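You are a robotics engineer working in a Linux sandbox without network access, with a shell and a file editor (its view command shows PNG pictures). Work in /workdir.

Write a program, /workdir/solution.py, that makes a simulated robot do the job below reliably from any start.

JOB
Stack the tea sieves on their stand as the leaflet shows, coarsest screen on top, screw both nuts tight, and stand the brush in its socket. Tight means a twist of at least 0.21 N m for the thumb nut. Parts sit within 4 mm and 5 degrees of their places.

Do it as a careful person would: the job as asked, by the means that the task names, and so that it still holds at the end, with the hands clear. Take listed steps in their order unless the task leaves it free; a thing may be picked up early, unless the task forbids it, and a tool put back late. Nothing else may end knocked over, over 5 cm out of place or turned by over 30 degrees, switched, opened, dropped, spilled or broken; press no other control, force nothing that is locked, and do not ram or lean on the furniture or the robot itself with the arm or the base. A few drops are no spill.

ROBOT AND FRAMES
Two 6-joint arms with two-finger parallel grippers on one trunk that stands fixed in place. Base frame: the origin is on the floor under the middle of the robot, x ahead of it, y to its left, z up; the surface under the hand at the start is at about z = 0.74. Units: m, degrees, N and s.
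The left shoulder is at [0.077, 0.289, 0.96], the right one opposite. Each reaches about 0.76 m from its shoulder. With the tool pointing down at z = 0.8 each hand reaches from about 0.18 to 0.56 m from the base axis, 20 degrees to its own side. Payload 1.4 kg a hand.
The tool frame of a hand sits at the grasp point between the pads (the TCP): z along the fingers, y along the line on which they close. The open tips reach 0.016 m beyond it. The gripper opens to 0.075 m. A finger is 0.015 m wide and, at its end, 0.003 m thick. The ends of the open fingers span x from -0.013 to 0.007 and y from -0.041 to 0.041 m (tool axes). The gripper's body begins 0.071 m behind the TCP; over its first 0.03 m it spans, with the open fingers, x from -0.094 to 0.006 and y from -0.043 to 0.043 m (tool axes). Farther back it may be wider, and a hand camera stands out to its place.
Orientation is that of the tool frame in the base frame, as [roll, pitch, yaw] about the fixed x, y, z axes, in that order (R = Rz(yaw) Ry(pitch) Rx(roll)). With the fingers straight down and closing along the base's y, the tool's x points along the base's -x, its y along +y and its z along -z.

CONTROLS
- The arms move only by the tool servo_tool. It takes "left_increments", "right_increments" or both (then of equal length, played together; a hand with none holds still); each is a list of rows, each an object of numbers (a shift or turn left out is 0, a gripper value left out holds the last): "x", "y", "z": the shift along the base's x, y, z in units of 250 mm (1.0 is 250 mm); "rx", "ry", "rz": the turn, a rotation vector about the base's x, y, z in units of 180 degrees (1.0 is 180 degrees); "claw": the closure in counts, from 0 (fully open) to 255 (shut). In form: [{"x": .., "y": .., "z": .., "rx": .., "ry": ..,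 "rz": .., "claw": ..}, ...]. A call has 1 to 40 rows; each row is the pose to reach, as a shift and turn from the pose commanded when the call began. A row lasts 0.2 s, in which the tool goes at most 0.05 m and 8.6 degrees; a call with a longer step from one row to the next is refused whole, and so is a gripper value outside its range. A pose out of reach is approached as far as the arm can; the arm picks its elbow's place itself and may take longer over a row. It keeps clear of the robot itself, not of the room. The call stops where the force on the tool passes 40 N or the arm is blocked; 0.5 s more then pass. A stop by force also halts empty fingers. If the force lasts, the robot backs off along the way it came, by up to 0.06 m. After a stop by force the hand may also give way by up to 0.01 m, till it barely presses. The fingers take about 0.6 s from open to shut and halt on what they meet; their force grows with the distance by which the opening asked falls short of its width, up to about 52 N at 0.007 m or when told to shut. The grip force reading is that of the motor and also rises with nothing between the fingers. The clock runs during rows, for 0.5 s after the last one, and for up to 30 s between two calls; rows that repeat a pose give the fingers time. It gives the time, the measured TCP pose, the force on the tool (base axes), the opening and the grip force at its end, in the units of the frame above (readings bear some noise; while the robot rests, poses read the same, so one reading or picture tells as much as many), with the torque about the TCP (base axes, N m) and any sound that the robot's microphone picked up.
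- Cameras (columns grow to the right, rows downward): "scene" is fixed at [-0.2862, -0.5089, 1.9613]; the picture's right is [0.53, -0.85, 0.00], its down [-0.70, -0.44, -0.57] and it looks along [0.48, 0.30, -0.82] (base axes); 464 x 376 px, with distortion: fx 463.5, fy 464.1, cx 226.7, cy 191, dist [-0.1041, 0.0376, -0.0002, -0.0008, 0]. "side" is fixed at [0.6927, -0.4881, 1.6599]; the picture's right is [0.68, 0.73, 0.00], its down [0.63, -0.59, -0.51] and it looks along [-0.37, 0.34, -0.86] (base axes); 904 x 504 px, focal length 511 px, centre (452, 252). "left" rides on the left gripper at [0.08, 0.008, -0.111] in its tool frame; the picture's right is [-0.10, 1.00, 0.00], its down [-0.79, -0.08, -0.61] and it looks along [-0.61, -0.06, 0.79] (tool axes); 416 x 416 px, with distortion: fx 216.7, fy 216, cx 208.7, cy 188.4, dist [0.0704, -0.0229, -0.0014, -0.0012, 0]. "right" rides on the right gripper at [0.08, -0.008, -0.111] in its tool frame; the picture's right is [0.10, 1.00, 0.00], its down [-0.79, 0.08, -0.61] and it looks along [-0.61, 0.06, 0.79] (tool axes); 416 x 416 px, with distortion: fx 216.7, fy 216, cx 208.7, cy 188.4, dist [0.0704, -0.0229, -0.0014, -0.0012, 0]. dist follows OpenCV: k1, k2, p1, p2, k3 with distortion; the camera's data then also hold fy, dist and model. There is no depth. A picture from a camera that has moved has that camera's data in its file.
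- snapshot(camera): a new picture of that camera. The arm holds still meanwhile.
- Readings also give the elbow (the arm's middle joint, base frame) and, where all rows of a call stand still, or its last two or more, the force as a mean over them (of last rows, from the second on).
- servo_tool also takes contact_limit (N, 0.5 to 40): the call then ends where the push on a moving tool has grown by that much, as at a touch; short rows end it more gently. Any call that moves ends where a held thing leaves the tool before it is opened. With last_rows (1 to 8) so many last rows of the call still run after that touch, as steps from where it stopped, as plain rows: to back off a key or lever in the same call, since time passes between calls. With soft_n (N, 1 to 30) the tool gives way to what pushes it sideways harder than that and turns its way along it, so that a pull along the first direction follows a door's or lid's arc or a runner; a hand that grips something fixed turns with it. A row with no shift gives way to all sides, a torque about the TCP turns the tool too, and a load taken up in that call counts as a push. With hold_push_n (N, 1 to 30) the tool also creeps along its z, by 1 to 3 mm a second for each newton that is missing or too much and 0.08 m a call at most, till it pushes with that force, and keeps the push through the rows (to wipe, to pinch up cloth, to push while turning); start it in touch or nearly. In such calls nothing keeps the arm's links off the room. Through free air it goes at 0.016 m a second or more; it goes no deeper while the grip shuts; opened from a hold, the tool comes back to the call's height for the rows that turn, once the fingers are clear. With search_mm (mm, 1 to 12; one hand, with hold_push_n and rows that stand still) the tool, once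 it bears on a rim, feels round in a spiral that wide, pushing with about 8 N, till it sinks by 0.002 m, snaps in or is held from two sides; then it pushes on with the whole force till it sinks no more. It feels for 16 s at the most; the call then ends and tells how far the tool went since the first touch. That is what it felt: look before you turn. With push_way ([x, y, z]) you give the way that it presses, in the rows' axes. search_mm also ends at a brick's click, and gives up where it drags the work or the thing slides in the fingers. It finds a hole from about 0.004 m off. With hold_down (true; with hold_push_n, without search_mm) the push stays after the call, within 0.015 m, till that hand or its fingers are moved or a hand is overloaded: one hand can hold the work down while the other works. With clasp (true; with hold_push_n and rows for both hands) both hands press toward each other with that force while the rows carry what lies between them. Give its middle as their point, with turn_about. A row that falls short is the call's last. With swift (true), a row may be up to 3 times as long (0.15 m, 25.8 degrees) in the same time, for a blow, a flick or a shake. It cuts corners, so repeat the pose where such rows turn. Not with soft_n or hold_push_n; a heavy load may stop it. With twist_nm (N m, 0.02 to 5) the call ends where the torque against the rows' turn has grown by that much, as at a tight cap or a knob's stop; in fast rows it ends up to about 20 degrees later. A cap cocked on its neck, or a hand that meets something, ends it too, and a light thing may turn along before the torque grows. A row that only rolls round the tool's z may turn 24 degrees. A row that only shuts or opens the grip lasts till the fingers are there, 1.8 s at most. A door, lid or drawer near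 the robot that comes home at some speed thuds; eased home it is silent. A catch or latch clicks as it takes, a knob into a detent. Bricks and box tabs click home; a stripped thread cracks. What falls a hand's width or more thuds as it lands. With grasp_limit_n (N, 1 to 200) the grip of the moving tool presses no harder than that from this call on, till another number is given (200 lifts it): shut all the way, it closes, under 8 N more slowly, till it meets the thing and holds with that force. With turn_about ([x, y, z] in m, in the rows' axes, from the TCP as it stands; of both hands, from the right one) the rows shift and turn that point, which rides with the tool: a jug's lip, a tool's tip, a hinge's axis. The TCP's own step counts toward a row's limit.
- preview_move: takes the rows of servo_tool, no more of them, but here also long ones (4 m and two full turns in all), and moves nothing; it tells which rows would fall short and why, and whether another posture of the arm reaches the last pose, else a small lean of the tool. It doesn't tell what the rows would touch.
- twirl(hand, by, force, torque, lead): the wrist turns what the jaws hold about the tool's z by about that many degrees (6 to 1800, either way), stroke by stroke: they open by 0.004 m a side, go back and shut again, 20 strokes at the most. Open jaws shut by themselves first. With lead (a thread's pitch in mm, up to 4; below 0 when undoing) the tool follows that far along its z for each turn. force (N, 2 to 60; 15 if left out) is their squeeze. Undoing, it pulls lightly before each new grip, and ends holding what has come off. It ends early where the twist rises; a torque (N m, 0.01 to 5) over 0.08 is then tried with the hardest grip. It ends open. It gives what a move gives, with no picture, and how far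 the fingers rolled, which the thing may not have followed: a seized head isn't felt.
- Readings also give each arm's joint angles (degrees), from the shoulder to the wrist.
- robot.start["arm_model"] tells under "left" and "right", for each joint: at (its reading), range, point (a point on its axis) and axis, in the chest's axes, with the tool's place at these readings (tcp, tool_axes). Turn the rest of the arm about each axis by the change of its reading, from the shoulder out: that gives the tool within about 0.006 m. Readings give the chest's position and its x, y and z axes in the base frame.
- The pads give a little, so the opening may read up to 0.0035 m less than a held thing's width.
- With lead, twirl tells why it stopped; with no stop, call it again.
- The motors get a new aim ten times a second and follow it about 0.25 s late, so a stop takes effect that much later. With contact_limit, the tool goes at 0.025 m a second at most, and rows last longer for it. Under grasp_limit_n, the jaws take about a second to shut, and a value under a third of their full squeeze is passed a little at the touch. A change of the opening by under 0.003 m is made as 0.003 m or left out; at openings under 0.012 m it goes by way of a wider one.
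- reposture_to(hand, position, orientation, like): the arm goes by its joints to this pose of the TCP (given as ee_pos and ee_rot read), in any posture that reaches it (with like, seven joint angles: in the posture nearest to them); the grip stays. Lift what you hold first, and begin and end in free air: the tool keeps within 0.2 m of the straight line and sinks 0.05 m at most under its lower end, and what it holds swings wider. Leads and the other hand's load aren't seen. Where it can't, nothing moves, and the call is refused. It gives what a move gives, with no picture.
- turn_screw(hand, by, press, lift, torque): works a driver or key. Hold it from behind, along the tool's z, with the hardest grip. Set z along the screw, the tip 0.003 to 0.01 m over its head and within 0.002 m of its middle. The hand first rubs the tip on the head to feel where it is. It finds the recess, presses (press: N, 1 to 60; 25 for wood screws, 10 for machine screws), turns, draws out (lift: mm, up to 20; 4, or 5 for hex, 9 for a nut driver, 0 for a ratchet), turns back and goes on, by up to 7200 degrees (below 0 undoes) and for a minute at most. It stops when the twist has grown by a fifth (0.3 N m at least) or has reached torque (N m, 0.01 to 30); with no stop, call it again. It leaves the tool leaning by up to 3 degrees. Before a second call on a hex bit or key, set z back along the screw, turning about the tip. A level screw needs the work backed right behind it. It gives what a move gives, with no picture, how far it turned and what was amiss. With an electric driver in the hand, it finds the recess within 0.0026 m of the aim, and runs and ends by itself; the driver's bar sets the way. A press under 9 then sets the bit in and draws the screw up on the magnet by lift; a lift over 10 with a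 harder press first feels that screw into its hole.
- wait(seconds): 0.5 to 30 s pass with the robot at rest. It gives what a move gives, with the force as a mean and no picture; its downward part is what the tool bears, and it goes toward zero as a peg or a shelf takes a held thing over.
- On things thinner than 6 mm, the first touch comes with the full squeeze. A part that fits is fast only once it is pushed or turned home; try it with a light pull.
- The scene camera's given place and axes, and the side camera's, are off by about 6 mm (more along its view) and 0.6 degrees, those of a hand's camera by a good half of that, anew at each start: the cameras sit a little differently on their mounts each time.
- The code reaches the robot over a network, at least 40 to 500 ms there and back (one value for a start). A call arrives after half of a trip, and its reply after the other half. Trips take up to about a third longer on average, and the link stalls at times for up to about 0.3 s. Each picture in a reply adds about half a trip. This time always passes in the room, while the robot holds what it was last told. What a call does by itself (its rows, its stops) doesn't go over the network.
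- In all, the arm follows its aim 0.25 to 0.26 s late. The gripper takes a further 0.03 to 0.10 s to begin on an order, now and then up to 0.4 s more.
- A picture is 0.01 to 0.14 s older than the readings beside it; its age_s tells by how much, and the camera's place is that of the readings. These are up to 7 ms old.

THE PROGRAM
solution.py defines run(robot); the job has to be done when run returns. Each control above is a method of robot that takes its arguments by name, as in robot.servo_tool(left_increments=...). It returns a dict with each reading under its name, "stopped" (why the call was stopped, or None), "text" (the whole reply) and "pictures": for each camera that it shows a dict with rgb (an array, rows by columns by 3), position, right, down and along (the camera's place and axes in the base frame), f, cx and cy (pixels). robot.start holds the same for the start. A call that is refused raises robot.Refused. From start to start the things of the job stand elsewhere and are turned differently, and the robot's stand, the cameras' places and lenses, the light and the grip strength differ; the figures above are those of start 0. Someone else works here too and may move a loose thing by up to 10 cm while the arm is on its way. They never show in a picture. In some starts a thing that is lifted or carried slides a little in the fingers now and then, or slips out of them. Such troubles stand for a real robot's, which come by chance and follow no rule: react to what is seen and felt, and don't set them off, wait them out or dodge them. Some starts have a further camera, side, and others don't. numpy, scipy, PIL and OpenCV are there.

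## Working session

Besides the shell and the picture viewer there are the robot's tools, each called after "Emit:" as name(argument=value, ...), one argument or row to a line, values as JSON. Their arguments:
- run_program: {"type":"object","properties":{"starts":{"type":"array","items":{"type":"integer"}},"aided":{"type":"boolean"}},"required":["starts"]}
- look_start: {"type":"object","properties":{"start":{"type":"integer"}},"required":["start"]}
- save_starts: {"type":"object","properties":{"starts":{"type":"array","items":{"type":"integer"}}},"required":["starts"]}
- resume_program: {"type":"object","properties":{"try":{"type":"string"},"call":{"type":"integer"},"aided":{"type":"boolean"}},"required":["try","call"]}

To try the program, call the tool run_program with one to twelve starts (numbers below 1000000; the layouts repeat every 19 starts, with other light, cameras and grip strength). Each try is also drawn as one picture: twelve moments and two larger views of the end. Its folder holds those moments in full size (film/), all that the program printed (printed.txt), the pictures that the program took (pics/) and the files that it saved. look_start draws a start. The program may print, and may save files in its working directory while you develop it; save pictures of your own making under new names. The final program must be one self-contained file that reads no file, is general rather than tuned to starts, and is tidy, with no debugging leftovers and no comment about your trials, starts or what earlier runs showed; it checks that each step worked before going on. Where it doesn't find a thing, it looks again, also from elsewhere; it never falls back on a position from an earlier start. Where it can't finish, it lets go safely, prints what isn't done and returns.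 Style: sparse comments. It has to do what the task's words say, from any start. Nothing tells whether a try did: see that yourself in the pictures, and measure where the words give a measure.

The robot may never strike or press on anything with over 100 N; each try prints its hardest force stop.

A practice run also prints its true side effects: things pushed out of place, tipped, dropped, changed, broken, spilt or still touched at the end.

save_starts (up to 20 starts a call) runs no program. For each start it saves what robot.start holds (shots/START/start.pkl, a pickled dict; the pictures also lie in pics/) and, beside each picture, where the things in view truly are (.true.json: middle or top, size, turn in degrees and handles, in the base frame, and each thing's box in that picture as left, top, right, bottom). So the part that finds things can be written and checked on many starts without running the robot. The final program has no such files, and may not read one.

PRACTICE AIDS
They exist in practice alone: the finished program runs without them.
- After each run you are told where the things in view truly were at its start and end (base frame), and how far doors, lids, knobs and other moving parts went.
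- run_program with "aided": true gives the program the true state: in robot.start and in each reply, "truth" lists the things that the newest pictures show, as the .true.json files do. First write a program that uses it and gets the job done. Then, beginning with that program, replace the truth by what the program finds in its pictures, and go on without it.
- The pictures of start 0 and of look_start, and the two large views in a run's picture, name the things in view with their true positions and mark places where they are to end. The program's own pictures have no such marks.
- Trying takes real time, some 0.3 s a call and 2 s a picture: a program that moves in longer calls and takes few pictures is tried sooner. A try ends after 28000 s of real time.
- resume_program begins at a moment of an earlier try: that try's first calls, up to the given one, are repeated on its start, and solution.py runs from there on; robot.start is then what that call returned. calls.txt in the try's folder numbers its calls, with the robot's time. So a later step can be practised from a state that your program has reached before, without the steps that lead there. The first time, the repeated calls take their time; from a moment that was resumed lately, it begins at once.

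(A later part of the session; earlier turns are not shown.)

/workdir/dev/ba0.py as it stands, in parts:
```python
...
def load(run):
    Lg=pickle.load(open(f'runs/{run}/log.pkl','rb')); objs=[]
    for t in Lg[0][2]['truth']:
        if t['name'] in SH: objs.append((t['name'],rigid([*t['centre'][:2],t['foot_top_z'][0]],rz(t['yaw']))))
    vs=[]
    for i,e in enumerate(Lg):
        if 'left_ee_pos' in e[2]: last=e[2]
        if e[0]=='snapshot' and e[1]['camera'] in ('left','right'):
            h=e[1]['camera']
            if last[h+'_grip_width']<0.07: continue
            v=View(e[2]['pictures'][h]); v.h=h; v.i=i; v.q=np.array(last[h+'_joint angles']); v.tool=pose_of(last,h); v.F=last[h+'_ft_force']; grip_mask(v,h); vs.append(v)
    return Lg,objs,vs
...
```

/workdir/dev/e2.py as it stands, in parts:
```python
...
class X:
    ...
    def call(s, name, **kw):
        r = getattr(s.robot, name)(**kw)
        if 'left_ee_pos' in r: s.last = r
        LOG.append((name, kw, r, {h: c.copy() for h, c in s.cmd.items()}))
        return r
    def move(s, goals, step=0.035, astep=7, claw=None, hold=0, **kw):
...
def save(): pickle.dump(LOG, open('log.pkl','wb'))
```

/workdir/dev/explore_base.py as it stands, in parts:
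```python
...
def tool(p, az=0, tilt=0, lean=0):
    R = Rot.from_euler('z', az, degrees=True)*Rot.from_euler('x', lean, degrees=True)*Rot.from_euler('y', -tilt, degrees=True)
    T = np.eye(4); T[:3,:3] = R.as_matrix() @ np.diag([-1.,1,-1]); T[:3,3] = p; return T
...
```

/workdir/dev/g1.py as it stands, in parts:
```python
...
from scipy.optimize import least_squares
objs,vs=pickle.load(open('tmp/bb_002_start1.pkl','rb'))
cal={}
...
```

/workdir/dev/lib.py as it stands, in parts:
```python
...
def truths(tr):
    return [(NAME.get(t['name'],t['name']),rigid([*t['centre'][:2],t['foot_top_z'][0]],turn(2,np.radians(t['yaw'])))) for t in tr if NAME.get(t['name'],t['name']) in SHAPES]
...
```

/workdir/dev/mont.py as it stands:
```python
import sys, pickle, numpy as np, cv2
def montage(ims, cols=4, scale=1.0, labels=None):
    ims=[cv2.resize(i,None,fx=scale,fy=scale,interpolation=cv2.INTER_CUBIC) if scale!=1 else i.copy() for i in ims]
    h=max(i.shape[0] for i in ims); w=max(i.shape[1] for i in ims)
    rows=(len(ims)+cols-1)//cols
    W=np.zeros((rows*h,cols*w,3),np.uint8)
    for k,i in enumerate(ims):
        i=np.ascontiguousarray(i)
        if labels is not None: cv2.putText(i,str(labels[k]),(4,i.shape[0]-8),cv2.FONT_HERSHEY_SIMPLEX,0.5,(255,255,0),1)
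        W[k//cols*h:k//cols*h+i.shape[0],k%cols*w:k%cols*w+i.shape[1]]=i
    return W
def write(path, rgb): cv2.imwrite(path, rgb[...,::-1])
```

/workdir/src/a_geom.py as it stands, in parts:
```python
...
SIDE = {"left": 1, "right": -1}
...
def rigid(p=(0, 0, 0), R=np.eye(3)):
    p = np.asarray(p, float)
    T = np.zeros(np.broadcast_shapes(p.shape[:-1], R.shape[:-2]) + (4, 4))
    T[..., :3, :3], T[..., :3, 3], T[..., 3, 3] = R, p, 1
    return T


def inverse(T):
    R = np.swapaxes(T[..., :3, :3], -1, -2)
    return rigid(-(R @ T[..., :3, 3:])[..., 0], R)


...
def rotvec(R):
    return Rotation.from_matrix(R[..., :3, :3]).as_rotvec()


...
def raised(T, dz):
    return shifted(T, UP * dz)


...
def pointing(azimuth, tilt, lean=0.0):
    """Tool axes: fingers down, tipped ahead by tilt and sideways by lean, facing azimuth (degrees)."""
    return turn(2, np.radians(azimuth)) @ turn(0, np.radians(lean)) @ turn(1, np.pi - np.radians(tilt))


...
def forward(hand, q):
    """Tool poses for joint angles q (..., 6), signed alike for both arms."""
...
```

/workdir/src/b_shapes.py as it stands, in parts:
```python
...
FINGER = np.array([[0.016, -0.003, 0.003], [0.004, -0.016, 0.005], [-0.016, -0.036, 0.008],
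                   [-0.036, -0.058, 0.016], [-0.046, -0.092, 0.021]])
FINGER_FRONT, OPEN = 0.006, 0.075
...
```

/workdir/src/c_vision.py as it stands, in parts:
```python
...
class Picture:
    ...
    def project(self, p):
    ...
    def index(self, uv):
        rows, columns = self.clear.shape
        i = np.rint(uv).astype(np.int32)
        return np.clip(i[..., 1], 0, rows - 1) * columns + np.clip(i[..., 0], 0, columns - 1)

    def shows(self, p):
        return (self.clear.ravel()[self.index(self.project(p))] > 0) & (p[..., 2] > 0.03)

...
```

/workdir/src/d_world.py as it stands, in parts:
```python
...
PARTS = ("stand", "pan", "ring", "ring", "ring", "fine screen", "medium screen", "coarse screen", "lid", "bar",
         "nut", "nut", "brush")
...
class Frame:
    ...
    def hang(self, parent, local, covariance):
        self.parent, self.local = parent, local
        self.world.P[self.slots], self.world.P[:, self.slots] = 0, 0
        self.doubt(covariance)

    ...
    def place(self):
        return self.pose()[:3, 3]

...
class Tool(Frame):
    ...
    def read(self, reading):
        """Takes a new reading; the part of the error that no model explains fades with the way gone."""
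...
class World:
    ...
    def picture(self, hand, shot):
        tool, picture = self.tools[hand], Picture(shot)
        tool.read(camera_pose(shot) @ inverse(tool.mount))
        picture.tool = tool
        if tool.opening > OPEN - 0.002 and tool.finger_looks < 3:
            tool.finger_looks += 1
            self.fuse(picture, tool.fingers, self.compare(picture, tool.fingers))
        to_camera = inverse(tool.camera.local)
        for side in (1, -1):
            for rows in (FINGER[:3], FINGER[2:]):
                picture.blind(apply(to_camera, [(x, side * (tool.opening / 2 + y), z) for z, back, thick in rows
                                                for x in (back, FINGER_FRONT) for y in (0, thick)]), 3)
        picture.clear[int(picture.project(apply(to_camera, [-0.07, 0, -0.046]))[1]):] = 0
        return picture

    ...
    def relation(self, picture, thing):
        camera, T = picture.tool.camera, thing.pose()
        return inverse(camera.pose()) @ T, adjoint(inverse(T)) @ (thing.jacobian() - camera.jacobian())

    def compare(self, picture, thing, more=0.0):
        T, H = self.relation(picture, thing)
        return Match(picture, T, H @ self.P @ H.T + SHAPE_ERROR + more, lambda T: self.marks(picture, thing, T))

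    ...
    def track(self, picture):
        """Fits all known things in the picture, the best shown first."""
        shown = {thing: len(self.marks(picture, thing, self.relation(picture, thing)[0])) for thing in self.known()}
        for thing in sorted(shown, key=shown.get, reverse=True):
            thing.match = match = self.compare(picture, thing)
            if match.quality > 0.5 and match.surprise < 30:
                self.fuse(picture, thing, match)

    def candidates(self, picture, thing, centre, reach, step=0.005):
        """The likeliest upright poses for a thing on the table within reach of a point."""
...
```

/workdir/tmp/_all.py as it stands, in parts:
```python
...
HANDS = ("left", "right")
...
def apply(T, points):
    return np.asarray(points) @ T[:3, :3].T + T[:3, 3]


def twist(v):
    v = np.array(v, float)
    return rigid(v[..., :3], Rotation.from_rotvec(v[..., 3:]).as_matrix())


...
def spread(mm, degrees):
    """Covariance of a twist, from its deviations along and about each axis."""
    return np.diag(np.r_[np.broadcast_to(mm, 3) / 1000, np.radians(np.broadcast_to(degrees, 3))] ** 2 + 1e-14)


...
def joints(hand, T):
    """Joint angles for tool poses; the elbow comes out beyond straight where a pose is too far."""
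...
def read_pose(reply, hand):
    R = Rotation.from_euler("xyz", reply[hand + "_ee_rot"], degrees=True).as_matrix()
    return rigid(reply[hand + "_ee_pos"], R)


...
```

View /workdir/tmp/a.png

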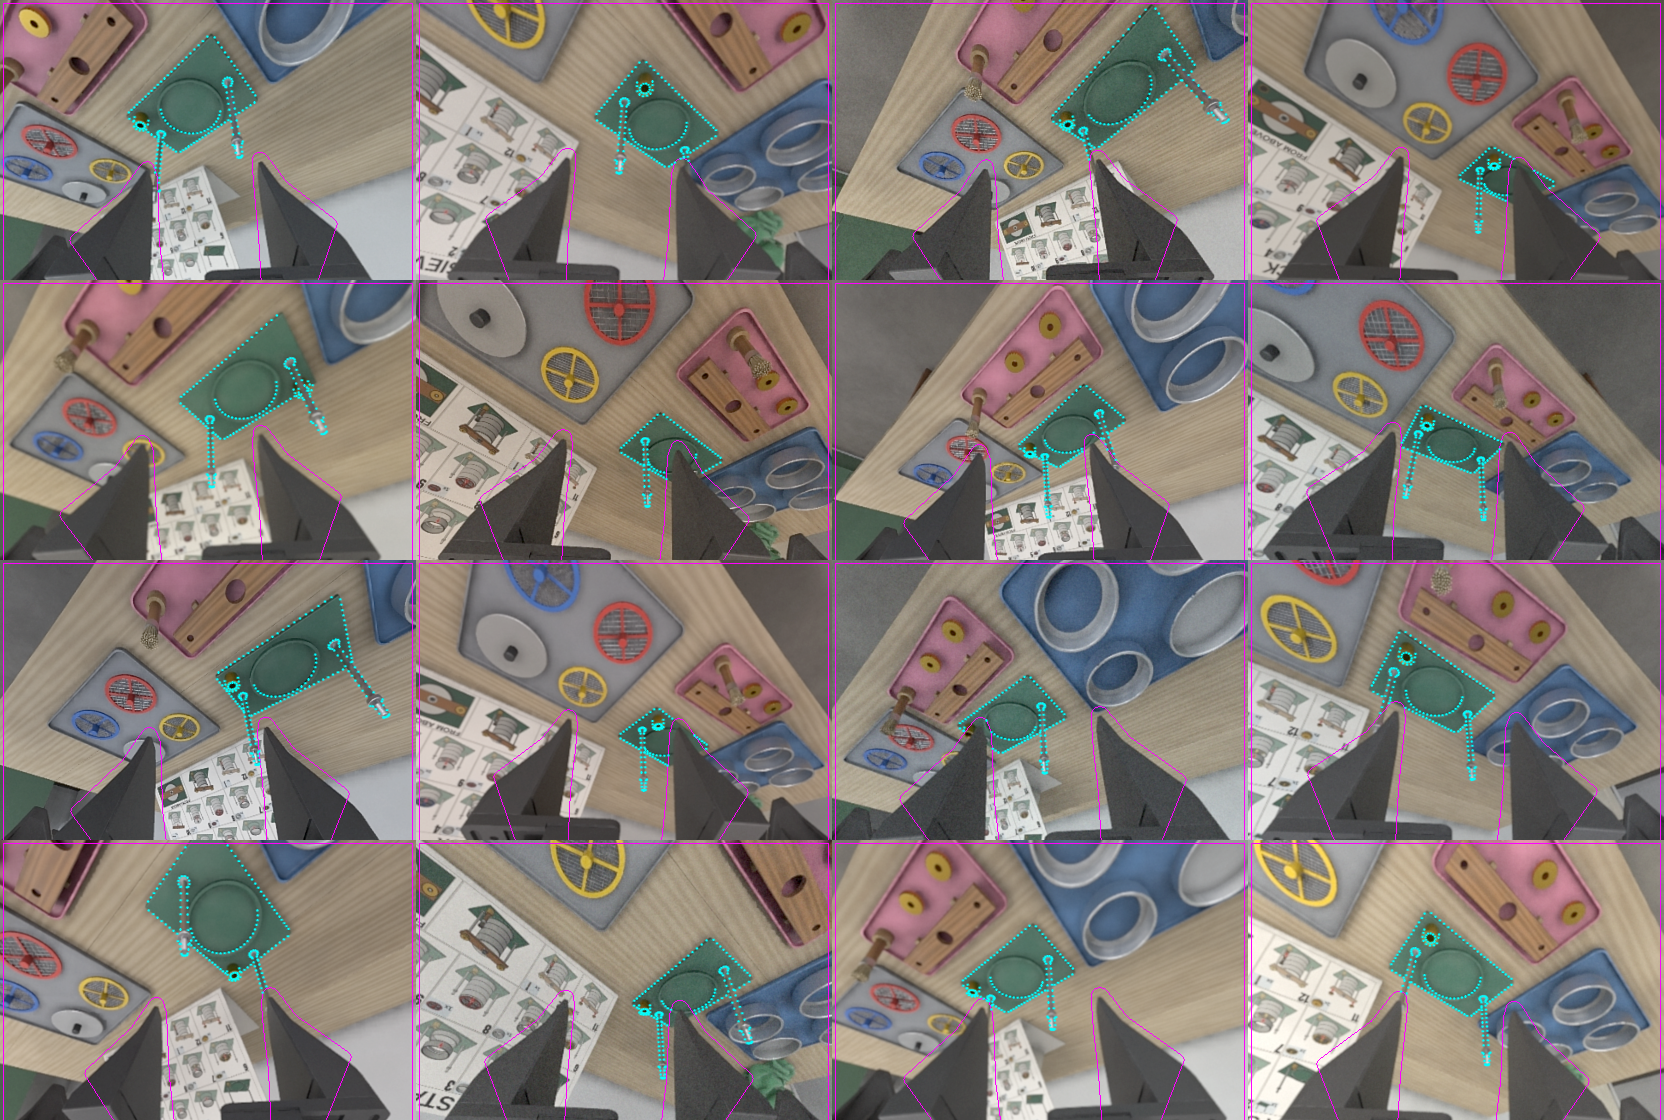

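```bash
cd /workdir; python - <<'EOF'
s=open('src/d_world.py').read()
s=s.replace("[-0.07, 0, -0.046]","[-0.094, 0, -0.046]")
open('src/d_world.py','w').write(s)
s=open('src/b_shapes.py').read()
s=s.replace("[-0.046, -0.092, 0.021]])","[-0.046, -0.092, 0.021], [-0.07, -0.092, 0.023]])")
open('src/b_shapes.py','w').write(s)
EOF
cat > dev/t2.py <<'EOF'
exec(open('/workdir/dev/lib.py').read())
rows=[]
for s in sys.argv[1:]:
    L=pickle.load(open(f'runs/004_start{s}/log.pkl','rb')); w=World(L[0][2]); tr=truths(L[0][2]['truth'])
    snaps=[(e[1]['camera'],e[2]['pictures'][e[1]['camera']]) for e in L if e[0]=='snapshot']
    w.stand.hang(None,tr[0][1],spread(.3,.1)); w.stand.known=True
    for k in (4,5,12,13,6,7): h,shot=snaps[k]; pic=w.picture(h,shot); w.track(pic)
    for k in (0,1,4,5,12,13):
        h,shot=snaps[k]; pic=w.picture(h,shot); w.track(pic)
        for name in dict.fromkeys(PARTS[1:]):
            t=[t for t in w.things if t.name==name][0]; t0=time.time()
            c=w.candidates(pic,t,pic.tool.place(),.3,.005 if t.shape.radius>.02 else .003); dt=time.time()-t0
            for sc,T in c[:4]:
                t.hang(None,T,spread((4,4,.7),(.3,.3,0 if t.shape.round else 4))); m=w.compare(pic,t)
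                if m.count==0: continue
                p=(T@twist(m.twist))[:3,3]; d=[(np.linalg.norm(p[:2]-U[:2,3]),n) for n,U in tr]; d,n=min(d)
                rows.append((name,n==name and d<.012,n if d<.012 else '-',sc,m.quality,m.likeness,m.count,m.surprise,d,s,k,dt))
pickle.dump(rows,open('tmp/t2.pkl','wb'))
EOF
cat > dev/t2b.py <<'EOF'
import pickle,numpy as np
np.set_printoptions(precision=2,suppress=True,linewidth=170)
rows=pickle.load(open('tmp/t2.pkl','rb'))
for name in dict.fromkeys(r[0] for r in rows):
    R=[r for r in rows if r[0]==name]; T=np.array([r[3:9] for r in R if r[1]]); F=[r for r in R if not r[1]]
    print(name,len(T),'dt',round(np.mean([r[-1] for r in R]),2))
    if len(T): print('   true pct5/25/50 sc',np.percentile(T[:,0],[5,25,50]),'q',np.percentile(T[:,1],[5,25,50]),'like',np.percentile(T[:,2],[5,25,50]),'n',np.percentile(T[:,3],[5,50]),'d',np.percentile(T[:,5],[50,95])*1e3)
    for key in (4,5): print('   false',[(r[2],round(r[3],2),round(r[4],2),round(r[5],2),r[6]) for r in sorted([(a,b,c,float(d),*e) for a,b,c,d,*e in F],key=lambda r:-r[key])[:5]])
EOF
time OMP_NUM_THREADS=1 python dev/t2.py 0 2 3 5 8 9 16 17; python dev/t2b.py
```

```text
pan 6 dt 0.09
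   true pct5/25/50 sc [0.28 0.39 0.44] q [0.96 0.98 0.99] like [0.45 0.47 0.49] n [39.75 62.5 ] d [1.93 3.6 ]
   false [('ring', 0.41, 0.96, 0.46, 53), ('-', 0.32, 0.95, 0.56, 40), ('ring', 0.52, 0.94, 0.52, 65), ('ring', 0.25, 0.92, 0.55, 37), ('ring', 0.33, 0.86, 0.52, 57)]
   false [('ring', 0.31, 0.83, 0.57, 47), ('-', 0.32, 0.95, 0.56, 40), ('ring', 0.25, 0.92, 0.55, 37), ('ring', 0.31, 0.71, 0.54, 48), ('ring', 0.32, 0.81, 0.53, 48)]
ring 45 dt 0.07
   true pct5/25/50 sc [0.34 0.47 0.54] q [0.94 0.98 0.99] like [0.5  0.54 0.57] n [51.8 82. ] d [1.61 2.91]
   false [('medium screen', 0.18, 0.41, 0.2, 90), ('medium screen', 0.18, 0.4, 0.15, 77), ('medium screen', 0.22, 0.39, 0.18, 70), ('medium screen', 0.2, 0.38, 0.24, 60), ('medium screen', 0.21, 0.37, 0.19, 94)]
   false [('medium screen', 0.2, 0.38, 0.24, 60), ('medium screen', 0.17, 0.33, 0.22, 80), ('medium screen', 0.18, 0.33, 0.21, 81), ('medium screen', 0.13, 0.3, 0.21, 65), ('medium screen', 0.2, 0.35, 0.2, 105)]
fine screen 17 dt 0.07
   true pct5/25/50 sc [0.4  0.59 0.66] q [0.96 0.98 1.  ] like [0.62 0.65 0.66] n [33.4 51. ] d [3.35 4.37]
   false [('medium screen', 0.15, 0.35, 0.04, 57), ('-', 0.11, 0.32, 0.02, 50), ('medium screen', 0.15, 0.31, 0.05, 58), ('-', 0.21, 0.29, 0.2, 51), ('-', 0.14, 0.29, 0.11, 47)]
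   false [('medium screen', 0.09, 0.28, 0.21, 25), ('-', 0.21, 0.29, 0.2, 51), ('-', 0.11, 0.07, 0.2, 29), ('medium screen', 0.11, 0.26, 0.18, 38), ('-', 0.16, 0.23, 0.18, 52)]
medium screen 22 dt 0.07
   true pct5/25/50 sc [0.41 0.68 0.72] q [0.94 0.98 1.  ] like [0.68 0.7  0.71] n [32. 51.] d [1.86 2.8 ]
   false [('coarse screen', 0.24, 1.0, 0.24, 52), ('coarse screen', 0.24, 1.0, 0.24, 58), ('coarse screen', 0.25, 1.0, 0.25, 58), ('coarse screen', 0.22, 1.0, 0.22, 58), ('coarse screen', 0.23, 1.0, 0.23, 60)]
   false [('coarse screen', 0.27, 0.98, 0.26, 56), ('coarse screen', 0.25, 1.0, 0.25, 54), ('coarse screen', 0.25, 0.98, 0.25, 58), ('coarse screen', 0.25, 1.0, 0.25, 55), ('coarse screen', 0.25, 1.0, 0.25, 58)]
coarse screen 27 dt 0.07
   true pct5/25/50 sc [0.5  0.68 0.72] q [0.97 0.99 1.  ] like [0.66 0.7  0.72] n [36.9 53. ] d [1.76 3.42]
   false [('medium screen', 0.18, 1.0, 0.18, 51), ('medium screen', 0.19, 1.0, 0.19, 53), ('medium screen', 0.2, 1.0, 0.19, 51), ('medium screen', 0.21, 1.0, 0.2, 58), ('medium screen', 0.2, 1.0, 0.2, 53)]
   false [('-', 0.2, 0.14, 0.32, 35), ('-', 0.19, 0.27, 0.24, 47), ('-', 0.15, 0.18, 0.22, 38), ('-', 0.19, 0.24, 0.21, 47), ('-', 0.18, 0.19, 0.2, 43)]
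lid 12 dt 0.09
   true pct5/25/50 sc [0.35 0.55 0.61] q [1. 1. 1.] like [0.67 0.68 0.69] n [29.5 45.5] d [2.58 5.99]
   false [('-', 0.35, 0.82, 0.35, 47), ('-', 0.4, 0.79, 0.36, 53), ('-', 0.39, 0.78, 0.35, 49), ('-', 0.36, 0.76, 0.31, 53), ('-', 0.38, 0.74, 0.3, 49)]
   false [('-', 0.43, 0.73, 0.39, 49), ('coarse screen', 0.22, 0.54, 0.38, 26), ('coarse screen', 0.25, 0.62, 0.37, 32), ('-', 0.34, 0.53, 0.37, 40), ('-', 0.4, 0.79, 0.36, 53)]
bar 40 dt 0.19
   true pct5/25/50 sc [0.22 0.33 0.37] q [0.88 0.92 0.95] like [0.42 0.47 0.47] n [57.6 84.5] d [0.88 1.87]
   false [('-', 0.19, 0.6, 0.2, 70), ('-', 0.16, 0.59, 0.2, 65), ('-', 0.11, 0.58, 0.18, 51), ('-', 0.21, 0.55, 0.2, 65), ('-', 0.25, 0.53, 0.18, 80)]
   false [('-', 0.34, 0.49, 0.22, 96), ('-', 0.17, 0.4, 0.22, 77), ('-', 0.22, 0.47, 0.21, 94), ('-', 0.31, 0.51, 0.21, 96), ('-', 0.29, 0.46, 0.2, 98)]
nut 68 dt 0.14
   true pct5/25/50 sc [0.35 0.51 0.55] q [0.92 1.   1.  ] like [0.42 0.48 0.53] n [21.4 24. ] d [1.09 2.85]
   false [('-', 0.28, 0.73, 0.31, 20), ('-', 0.3, 0.63, 0.3, 22), ('-', 0.37, 0.63, 0.42, 24), ('-', 0.33, 0.62, 0.4, 24), ('-', 0.32, 0.62, 0.37, 24)]
   false [('brush', 0.33, 0.53, 0.45, 15), ('brush', 0.46, 0.46, 0.45, 24), ('-', 0.37, 0.63, 0.42, 24), ('-', 0.38, 0.54, 0.42, 24), ('brush', 0.42, 0.53, 0.41, 25)]
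brush 1 dt 0.1
   true pct5/25/50 sc [0.47 0.47 0.47] q [0.7 0.7 0.7] like [0.45 0.45 0.45] n [10. 10.] d [5.16 5.16]
   false [('-', 0.46, 0.67, 0.45, 10)]
   false [('-', 0.46, 0.67, 0.45, 10)]
real	1m22.644s
user	1m19.872s
sys	0m2.475s
```

```bash
cd /workdir; cat > dev/t3.py <<'EOF'
exec(open('/workdir/dev/lib.py').read())
ims=[]
for run in ['002_start1']+[f'004_start{s}' for s in (0,2,3,5,8,16,17)]:
    L=pickle.load(open(f'runs/{run}/log.pkl','rb')); w=World(L[0][2]); tr=truths(L[0][2]['truth'])
    for t in w.things:
        i=[n for n,T in tr].index(t.name); t.hang(None,tr.pop(i)[1],spread(.4,(.1,.1,.5))); t.known=t.name=='stand'
    snaps=[(e[1]['camera'],e[2]['pictures'][e[1]['camera']]) for e in L if e[0]=='snapshot' and e[1]['camera'] in HANDS]
    for k in ((4,5) if run[2]=='4' else (1,2,0)): h,shot=snaps[k]; w.track(w.picture(h,shot))
    for t in w.things: t.known=True
    C=[]
    for h,shot in (snaps if run[2]=='4' else snaps[:8]+snaps[-13:]):
        pic=w.picture(h,shot); w.track(pic); b=w.things[-1]; T=w.relation(pic,b)[0]
        p=apply(T,np.array([[0,0,z] for z in (0,.02,.04,.06,.07,.08,.101)]))
        if pic.shows(p).all():
            uv=pic.project(p); c=uv[[0,-1]].mean(0); l=np.linalg.norm(uv[0]-uv[-1]); r=max(l*.7,35); s=140/r
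            M=np.array([[s,0,140-s*c[0]],[0,s,140-s*c[1]]]); im=cv2.warpAffine((255*(shot['rgb']/255)**.7).astype(np.uint8),M,(280,280),flags=cv2.INTER_CUBIC)
            for q in uv: cv2.circle(im,tuple(np.round(M@[*q,1]).astype(int)),1,(0,255,255),-1)
            C.append((l,im))
    ims+=[im for l,im in sorted(C,key=lambda a:-a[0])[:3]]
write('tmp/a.png',montage(ims,6))
EOF
OMP_NUM_THREADS=1 python dev/t3.py
```

```text
(no output)
```

View /workdir/tmp/a.png

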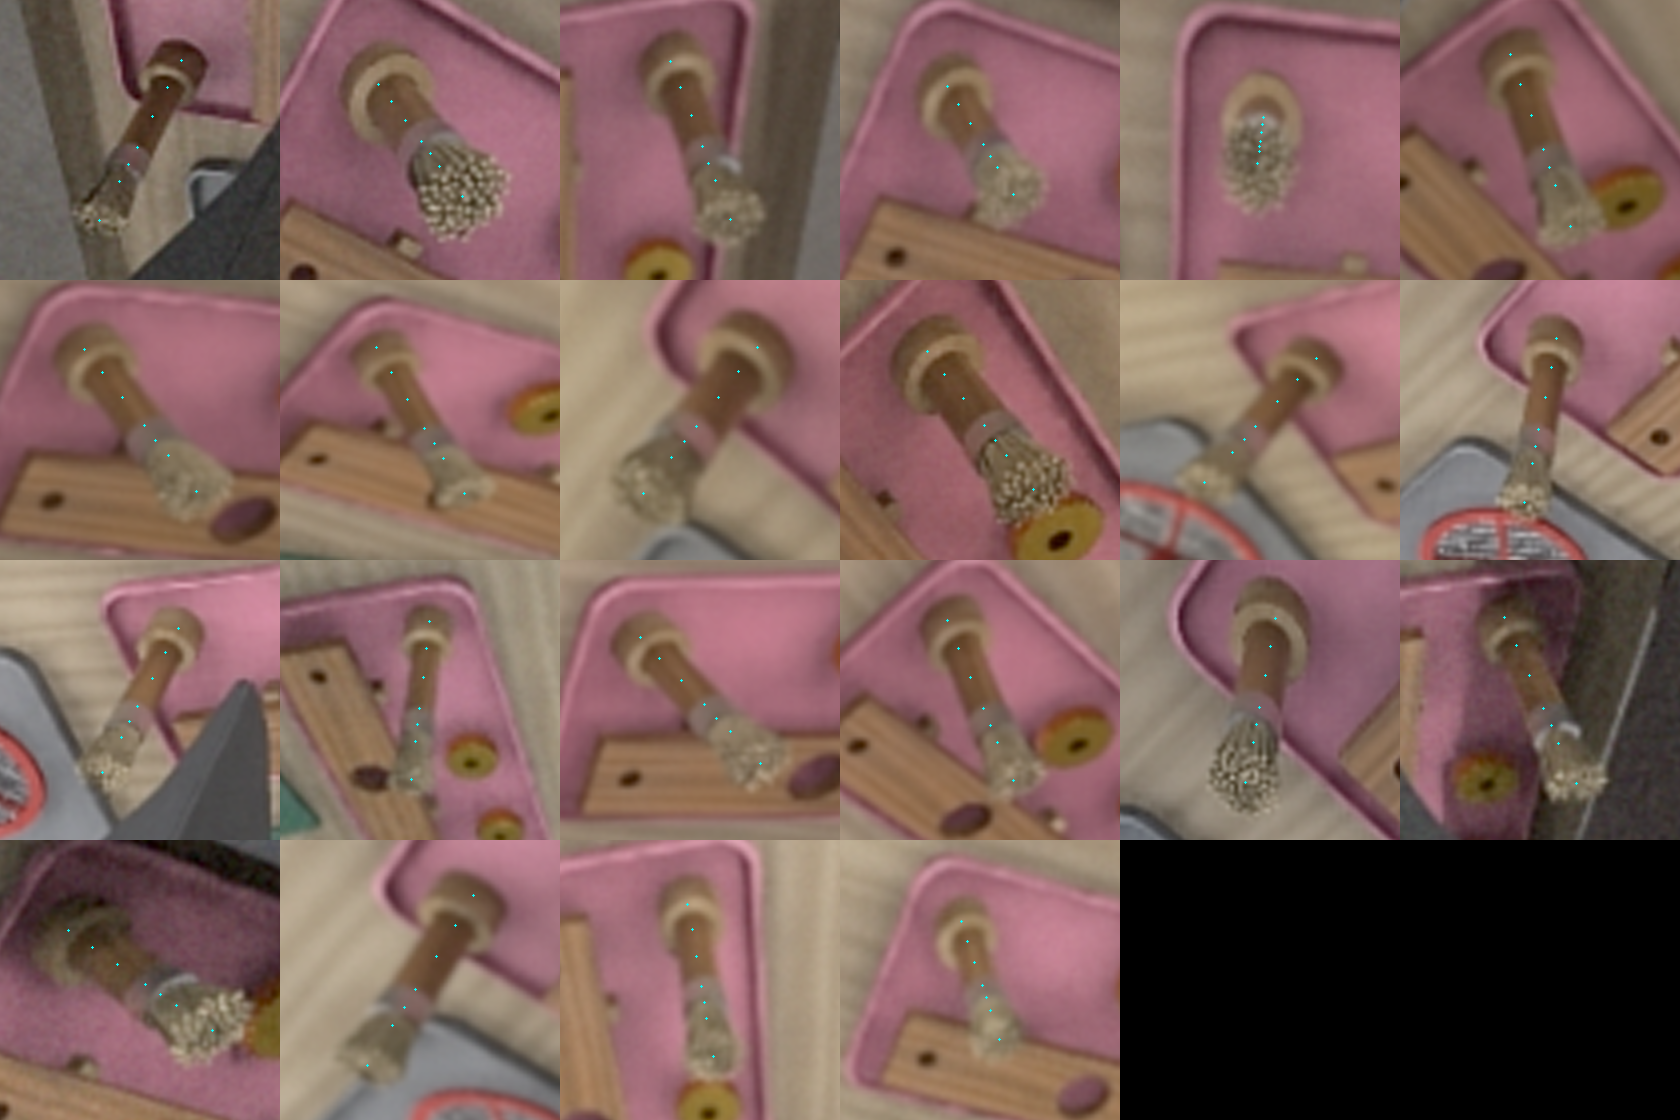

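```bash
cd /workdir; cat > dev/t4.py <<'EOF'
exec(open('/workdir/dev/lib.py').read())
for run in ['003_start1','004_start0','004_start5']:
    L=pickle.load(open(f'runs/{run}/log.pkl','rb'))
    for h in HANDS:
        prev=read_pose(L[0][2],h); n=0
        for name,kw,r,c in L[1:]:
            if name!='servo_tool': continue
            if h+'_increments' in kw:
                q0,q1,qr=joints(h,prev),joints(h,c[h]),joints(h,read_pose(r,h))
                if abs(q1-q0).max()>1e-5 and n<(26 if run[2]=='3' else 7):
                    n+=1; print(run[-6:],h[0],'dq',np.degrees(q1-q0).round(1),'err',np.degrees(qr-q1).round(2),((read_pose(r,h)-c[h])[:3,3]*1e3).round(1))
            prev=c[h]
EOF
OMP_NUM_THREADS=1 python dev/t4.py
```

```text
start1 l dq [  2.6  -7.5   9.1 -10.7  -1.4   2.8] err [-0.02  0.52 -0.59  0.4   0.44 -0.12] [ 0.7 -1.6  0.3]
start1 l dq [-25.   23.9 -21.8   7.7   1.7 -25.2] err [ 0.04 -0.13  0.14 -0.22 -0.39  0.14] [ 1.1  1.  -0.1]
start1 l dq [-3.8 -6.4  8.9 -2.5  0.  76.2] err [ 0.14  0.51 -0.4   0.25 -0.05 -0.26] [ 0.9  0.3 -1. ]
start1 l dq [  12.1    0.9   -1.3    0.3   -0.  -127.9] err [-0.14  0.44 -0.19  0.24 -0.03  0.46] [-0.9 -0.4 -1.8]
start1 l dq [ 14.1   2.2   1.6 -33.7   1.2  88.8] err [-0.21 -0.   -0.24  0.23 -0.51 -0.36] [ 0.  -0.5  1.1]
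start1 l dq [ 0.   0.2 -0.3  0.1  0.   0. ] err [-0.22 -0.14 -0.06  0.28 -0.51 -0.36] [-1.  -0.3  1. ]
start1 l dq [ 0.   0.2 -0.3  0.1  0.   0. ] err [-0.15 -0.21  0.09  0.1  -0.48 -0.31] [-0.8  0.1  0.9]
start1 l dq [ 0.   0.2 -0.3  0.1  0.   0. ] err [-0.21 -0.3   0.21 -0.02 -0.5  -0.36] [-0.9 -0.3  1.1]
start1 l dq [ 0.   0.2 -0.3  0.1  0.   0. ] err [-0.17 -0.13 -0.05  0.07 -0.48 -0.32] [-0.1 -0.2  1.2]
start1 l dq [ 0.   0.2 -0.3  0.1  0.   0. ] err [-0.28 -0.32  0.09  0.02 -0.28 -0.16] [-0.8 -1.4  1.9]
start1 l dq [-0.  -0.2  0.3 -0.1 -0.  -0. ] err [-0.11 -0.03 -0.04 -0.04 -0.15 -0.1 ] [ 0.2 -0.6  0.5]
start1 l dq [-0.  -0.2  0.3 -0.1 -0.  -0. ] err [-0.15  0.18 -0.31  0.03 -0.12 -0.04] [ 1.  -1.1  0.4]
start1 l dq [-0.  -0.2  0.3 -0.1 -0.  -0. ] err [-0.11  0.38 -0.41  0.12 -0.11 -0.  ] [ 1.1 -0.8 -0.7]
start1 l dq [-0.  -0.2  0.3 -0.1 -0.  -0. ] err [-0.05  0.37 -0.07 -0.01 -0.14 -0.04] [ 0.3 -0.1 -2.4]
start1 l dq [-0.  -0.2  0.3 -0.1 -0.  -0. ] err [-0.06  0.31  0.06 -0.08 -0.09  0.04] [ 0.  -0.2 -2.6]
start1 l dq [-0.  -0.2  0.3 -0.1 -0.  -0. ] err [-0.02  0.62 -0.36  0.13 -0.07  0.08] [ 1.  -0.1 -2.8]
start1 l dq [-0.  -0.2  0.3 -0.1 -0.  -0. ] err [-0.13  0.45 -0.22  0.06 -0.13 -0.02] [ 0.5 -0.8 -2.2]
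start1 l dq [ 0.1  0.4 -0.6  0.2  0.   0.1] err [-0.07  0.14  0.2   0.06 -0.1   0.03] [-1.1  0.  -2.3]
start1 l dq [ 0.1  0.4 -0.6  0.2  0.   0.1] err [-0.11 -0.37  0.62 -0.35 -0.15 -0.09] [-1.3 -0.2 -0.3]
start1 l dq [ 0.1 -0.   0.1 -0.   0.1  0.1] err [-0.13 -0.33  0.34 -0.22 -0.16 -0.11] [-0.7 -0.5  0.8]
start1 l dq [ 0.1 -0.   0.1 -0.   0.1  0.1] err [-0.26 -0.28  0.25 -0.18 -0.22 -0.23] [-0.7 -1.5  0.9]
start1 l dq [ 0.1 -0.   0.1 -0.   0.1  0.1] err [-0.19 -0.17  0.07 -0.   -0.19 -0.17] [-0.5 -1.   0.9]
start1 l dq [ 0.1 -0.   0.1 -0.   0.1  0.1] err [-0.2  -0.26  0.2  -0.15 -0.19 -0.18] [-0.5 -1.1  1. ]
start1 l dq [ 0.1 -0.   0.1 -0.   0.1  0.1] err [-0.24 -0.13  0.04 -0.02 -0.36 -0.29] [-0.3 -1.   0.8]
start1 l dq [-0.1  0.  -0.1  0.  -0.1 -0.1] err [-0.14 -0.16  0.08 -0.03 -0.32 -0.21] [-0.3 -0.3  0.8]
start1 l dq [-0.1  0.  -0.1  0.  -0.1 -0.1] err [-0.04 -0.12  0.    0.01 -0.21 -0.04] [0.  0.3 0.9]
start1 r dq [-31.9 -20.4  20.6  -9.3   1.8 -31.9] err [-0.03  0.27 -0.26  0.33  0.17  0.18] [-0.1 -0.5  0.1]
start1 r dq [  9.4   1.4 -13.8   2.9 -43.4 -73. ] err [-0.15 -0.02  0.16 -0.2   0.37  0.36] [ 1.  -1.4 -1. ]
start1 r dq [-9.4 -1.4 13.8 -2.9 43.4 73. ] err [ 0.31 -0.05 -0.29 -0.11 -0.23 -0.1 ] [1.1 2.2 1.5]
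start0 l dq [ 16.6 -29.4  15.3   4.9  -0.4  26.7] err [-0.81 -0.06  0.08 -0.27 -0.43 -0.7 ] [ 0.2 -2.4 -0.2]
start0 l dq [ 30.3  19.6 -12.5 -11.    2.8  15.1] err [-0.35 -0.45  0.77 -0.15 -0.2  -0.33] [-2.2 -2.2 -1.1]
start0 l dq [-43.6   7.8  -9.5  -1.4  -0.5  -3.6] err [-0.03 -0.41  0.44 -0.    0.29 -0.03] [-2.2  0.   0.4]
start0 l dq [ 15.4   0.3   5.8 -16.2  -1.   -4.5] err [ 0.08 -0.3   0.06 -0.05  0.27  0.34] [-0.1  0.1  1.8]
start0 l dq [ -8.7 -13.7  16.6  15.9   7.5  51. ] err [ 0.18  0.06 -0.22 -0.22 -0.04 -0.17] [2.  0.2 0.7]
start0 l dq [ 22.6  12.4 -14.4  -3.4 -17.5 -91. ] err [-0.31 -0.17 -0.04 -0.13  0.09  0.34] [ 0.5 -2.   1.2]
start0 l dq [-32.3  -1.9   1.1  12.4   9.6   6.7] err [-0.27 -0.3   0.31 -0.29 -0.3  -0.27] [-0.5 -0.5  0. ]
start0 r dq [-12.9 -22.9   7.1   7.9   1.2 -23. ] err [ 0.56  0.26 -0.39  0.46  0.27  0.76] [-0.8  1.7  0.8]
start0 r dq [-30.3  19.6 -12.5 -11.   -2.8 -15.1] err [ 0.23 -0.41  0.72 -0.12  0.08  0.22] [-2.2  1.8 -1.1]
start0 r dq [43.6  7.8 -9.5 -1.4  0.5  3.6] err [-0.31 -0.75  0.82 -0.15 -0.24 -0.1 ] [-1.9 -2.6  0.7]
start0 r dq [-15.4   0.3   5.8 -16.2   1.    4.5] err [ 0.04 -0.48  0.09  0.3  -0.11 -0.23] [-1.8  0.   2.5]
start0 r dq [  8.7 -13.7  16.6  15.9  -7.5 -51. ] err [-0.37  0.29 -0.49 -0.01  0.04 -0.04] [ 2.8 -1.   0.8]
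start0 r dq [-22.6  12.4 -14.4  -3.4  17.5  91. ] err [ 0.26 -0.39  0.45 -0.29 -0.28 -0.27] [-0.9  2.3  0.3]
start0 r dq [32.3 -1.9  1.1 12.4 -9.6 -6.7] err [-0.36 -0.23 -0.32  0.46  0.05 -0.06] [ 0.6 -2.1  2.6]
start5 l dq [ 14.1 -24.6   9.6   6.9  -1.2  24. ] err [-0.29 -0.01 -0.52  0.33 -0.05 -0.18] [ 0.  -1.1  2.2]
start5 l dq [ 30.3  19.6 -12.5 -11.    2.8  15.1] err [-0.46 -0.58  0.25  0.37 -0.43 -0.54] [-2.5 -2.4  1.9]
start5 l dq [-43.6   7.8  -9.5  -1.4  -0.5  -3.6] err [-0.13 -0.43  0.65 -0.49  0.34 -0.33] [-1.6 -1.5 -0.3]
start5 l dq [ 15.4   0.3   5.8 -16.2  -1.   -4.5] err [-0.05 -0.13 -0.16  0.1   0.21  0.23] [ 0.  -0.8  1.7]
start5 l dq [ -8.7 -13.7  16.6  15.9   7.5  51. ] err [ 0.4   0.44  0.05 -0.71 -0.04 -0.03] [ 3.4  0.9 -2.3]
start5 l dq [ 22.6  12.4 -14.4  -3.4 -17.5 -91. ] err [-0.18 -0.06 -0.02 -0.03  0.3   0.42] [ 0.  -1.8  0.5]
start5 l dq [-32.3  -1.9   1.1  12.4   9.6   6.7] err [-0.05 -0.52  0.85 -0.47 -0.33 -0.15] [-1.1  1.4 -1.1]
start5 r dq [-13.9 -24.2   8.9   7.3   1.1 -23.7] err [ 0.45  0.08  0.01 -0.47  0.24  0.64] [ 1.6  2.  -0.4]
start5 r dq [-30.3  19.6 -12.5 -11.   -2.8 -15.1] err [ 0.29 -0.2  -0.04  0.42  0.15  0.57] [-1.4  2.   1.2]
start5 r dq [43.6  7.8 -9.5 -1.4  0.5  3.6] err [-0.27  0.16 -0.37 -0.08 -0.12 -0.35] [ 2.4 -0.5  0.8]
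start5 r dq [-15.4   0.3   5.8 -16.2   1.    4.5] err [ 0.14 -0.34 -0.17  0.51 -0.15 -0.32] [-1.8  0.8  2.7]
start5 r dq [  8.7 -13.7  16.6  15.9  -7.5 -51. ] err [-0.09  0.6  -0.64 -0.05  0.07  0.12] [3.1 0.6 0. ]
start5 r dq [-22.6  12.4 -14.4  -3.4  17.5  91. ] err [ 0.17 -0.33  0.37 -0.32 -0.18 -0.46] [-0.5  1.3  0.3]
start5 r dq [32.3 -1.9  1.1 12.4 -9.6 -6.7] err [ 0.29 -0.42  0.68 -0.46  0.25  0.49] [-1.4  0.4 -0.9]
```

```bash
cd /workdir; cat > dev/e5.py <<'EOF'
def rows_to(aim, poses):
    return [dict(zip(('x','y','z','rx','ry','rz'), map(float, np.r_[(T[:3,3]-aim[:3,3])/0.25, rotvec(T@inverse(aim))/np.pi]))) for T in poses]
def run(robot):
    import time
    x=X(robot); rng=np.random.default_rng(1); out=[]
    def go(P):
        kw={h+'_increments':rows_to(x.cmd[h],P[h]) for h in HANDS}
        for h in HANDS: x.cmd[h]=P[h][-1]
        return x.call('servo_tool',**kw)
    def err(G): return {h:np.r_[(read_pose(x.last,h)-G[h])[:3,3]*1e3,np.degrees(rotvec(read_pose(x.last,h)@inverse(G[h])))] for h in HANDS}
    t0=time.time()
    try:
      for mode in ('g1','g.6','dith','dith2','wait'):
        for k in range(5):
            G={h:rigid((.42+rng.uniform(-.04,.04),SIDE[h]*(.2+rng.uniform(-.04,.04)),.96),pointing(-SIDE[h]*rng.uniform(10,30),rng.uniform(22,30))) for h in HANDS}
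            x.move({h:raised(G[h],.02) for h in HANDS}); x.move(G,step=.005); E=[err(G)]
            for it in range(5):
                if mode=='wait': x.call('wait',seconds=1.0); E.append(err(G)); continue
                gain=.6 if mode=='g.6' else 1.
                if mode.startswith('dith') and it==0: gain=0
                P={}
                for h in HANDS:
                    q=joints(h,x.cmd[h])+gain*(joints(h,G[h])-joints(h,read_pose(x.last,h)))
                    if mode=='dith': P[h]=[forward(h,q+np.radians(a)*np.array([.6,1,-1,.7,.7,.7])) for a in (1.2,-1.05,.9,-.75,.6,-.45,.3,-.15,0)]
                    elif mode=='dith2': P[h]=[forward(h,q+np.radians(a)*np.array([.6,1,-1,.7,.7,.7])) for a in np.repeat((.8,-.7,.6,-.5,.4,-.3,.2,-.1,0),2)]
                    else: P[h]=[forward(h,q)]*2
                go(P); E.append(err(G))
            out.append((mode,E))
        A=np.array([[[np.hypot(*e[h][:2]),abs(e[h][2]),np.linalg.norm(e[h][3:])] for e in E] for m,E in out if m==mode for h in HANDS])
        print(mode,'lat',np.sqrt((A[...,0]**2).mean(0)).round(2),'z',np.sqrt((A[...,1]**2).mean(0)).round(2),'rot',A[...,2].mean(0).round(2),round(time.time()-t0))
    finally: save()
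EOF
cat src/a_geom.py dev/e2.py dev/e5.py > solution.py
```

```text
(no output)
```

Emit:
run_program(
  starts=[0],
  aided=true,
)

```text
start 0: the program ran to its end; ended at 362 s after 175 calls; force stops 0; side effects: none; picture: runs/005_start0/film.png
truly, at the start (base frame, m): sieve stand middle [0.464, 0.011, 0.825], turned -92.0 degrees; catch pan middle [0.451, 0.341, 0.759], turned 90.0 degrees; sieve ring middle [0.319, 0.341, 0.765], turned 90.0 degrees; fine screen middle [0.33, -0.378, 0.756], turned 89.0 degrees; sieve ring middle [0.319, 0.209, 0.765], turned 90.0 degrees; medium screen middle [0.458, -0.255, 0.756], turned 109.0 degrees; sieve ring middle [0.451, 0.209, 0.765], turned 90.0 degrees; coarse screen middle [0.333, -0.252, 0.756], turned 129.0 degrees; sieve lid middle [0.454, -0.38, 0.761], turned 89.0 degrees; clamp bar middle [0.304, -0.043, 0.761], turned -92.0 degrees; screen brush middle [0.245, -0.126, 0.794], turned 88.0 degrees; thumb nut middle [0.252, 0.034, 0.752], turned 88.0 degrees; thumb nut middle [0.25, -0.036, 0.752], turned 88.0 degrees; clamp tray middle [0.279, -0.042, 0.752], turned -92.0 degrees; ring tray middle [0.385, 0.275, 0.746], turned -90.0 degrees; screen tray middle [0.394, -0.317, 0.746], turned -91.0 degrees
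truly, at the end (base frame, m): sieve stand middle [0.464, 0.011, 0.825], turned -92.0 degrees; catch pan middle [0.451, 0.341, 0.759], turned 90.0 degrees; sieve ring middle [0.319, 0.341, 0.765], turned 90.0 degrees; fine screen middle [0.33, -0.378, 0.756], turned 89.0 degrees; sieve ring middle [0.319, 0.209, 0.765], turned 90.0 degrees; medium screen middle [0.458, -0.255, 0.756], turned 109.0 degrees; sieve ring middle [0.451, 0.209, 0.765], turned 90.0 degrees; coarse screen middle [0.333, -0.252, 0.756], turned 129.0 degrees; sieve lid middle [0.454, -0.38, 0.761], turned 89.0 degrees; clamp bar middle [0.304, -0.043, 0.761], turned -92.0 degrees; screen brush middle [0.245, -0.126, 0.794], turned 88.0 degrees; thumb nut middle [0.252, 0.034, 0.752], turned 88.0 degrees; thumb nut middle [0.25, -0.036, 0.752], turned 88.0 degrees; ring tray middle [0.385, 0.275, 0.746], turned -90.0 degrees; screen tray middle [0.394, -0.317, 0.746], turned -91.0 degrees; clamp tray middle [0.279, -0.042, 0.752], turned -92.0 degrees
g1 lat [0.85 0.79 0.6  0.77 0.54 0.73] z [1.81 1.02 1.06 0.84 1.02 0.87] rot [0.37 0.23 0.28 0.31 0.22 0.22] 42
g.6 lat [1.01 0.71 0.5  0.52 0.8  0.53] z [2.22 0.84 1.15 1.15 1.4  0.91] rot [0.31 0.24 0.22 0.22 0.23 0.23] 79
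dith lat [1.01 0.79 0.66 0.61 0.62 0.72] z [1.55 0.68 0.54 0.31 0.58 0.91] rot [0.31 0.18 0.19 0.16 0.16 0.17] 145
dith2 lat [1.32 1.32 0.99 0.68 0.87 0.76] z [2.25 0.48 0.65 0.49 0.78 0.61] rot [0.42 0.22 0.22 0.22 0.27 0.22] 246
wait lat [1.37 1.09 1.11 1.09 1.11 1.12] z [2.21 2.14 2.09 2.05 1.98 1.95] rot [0.32 0.3  0.3  0.3  0.29 0.29] 297
```

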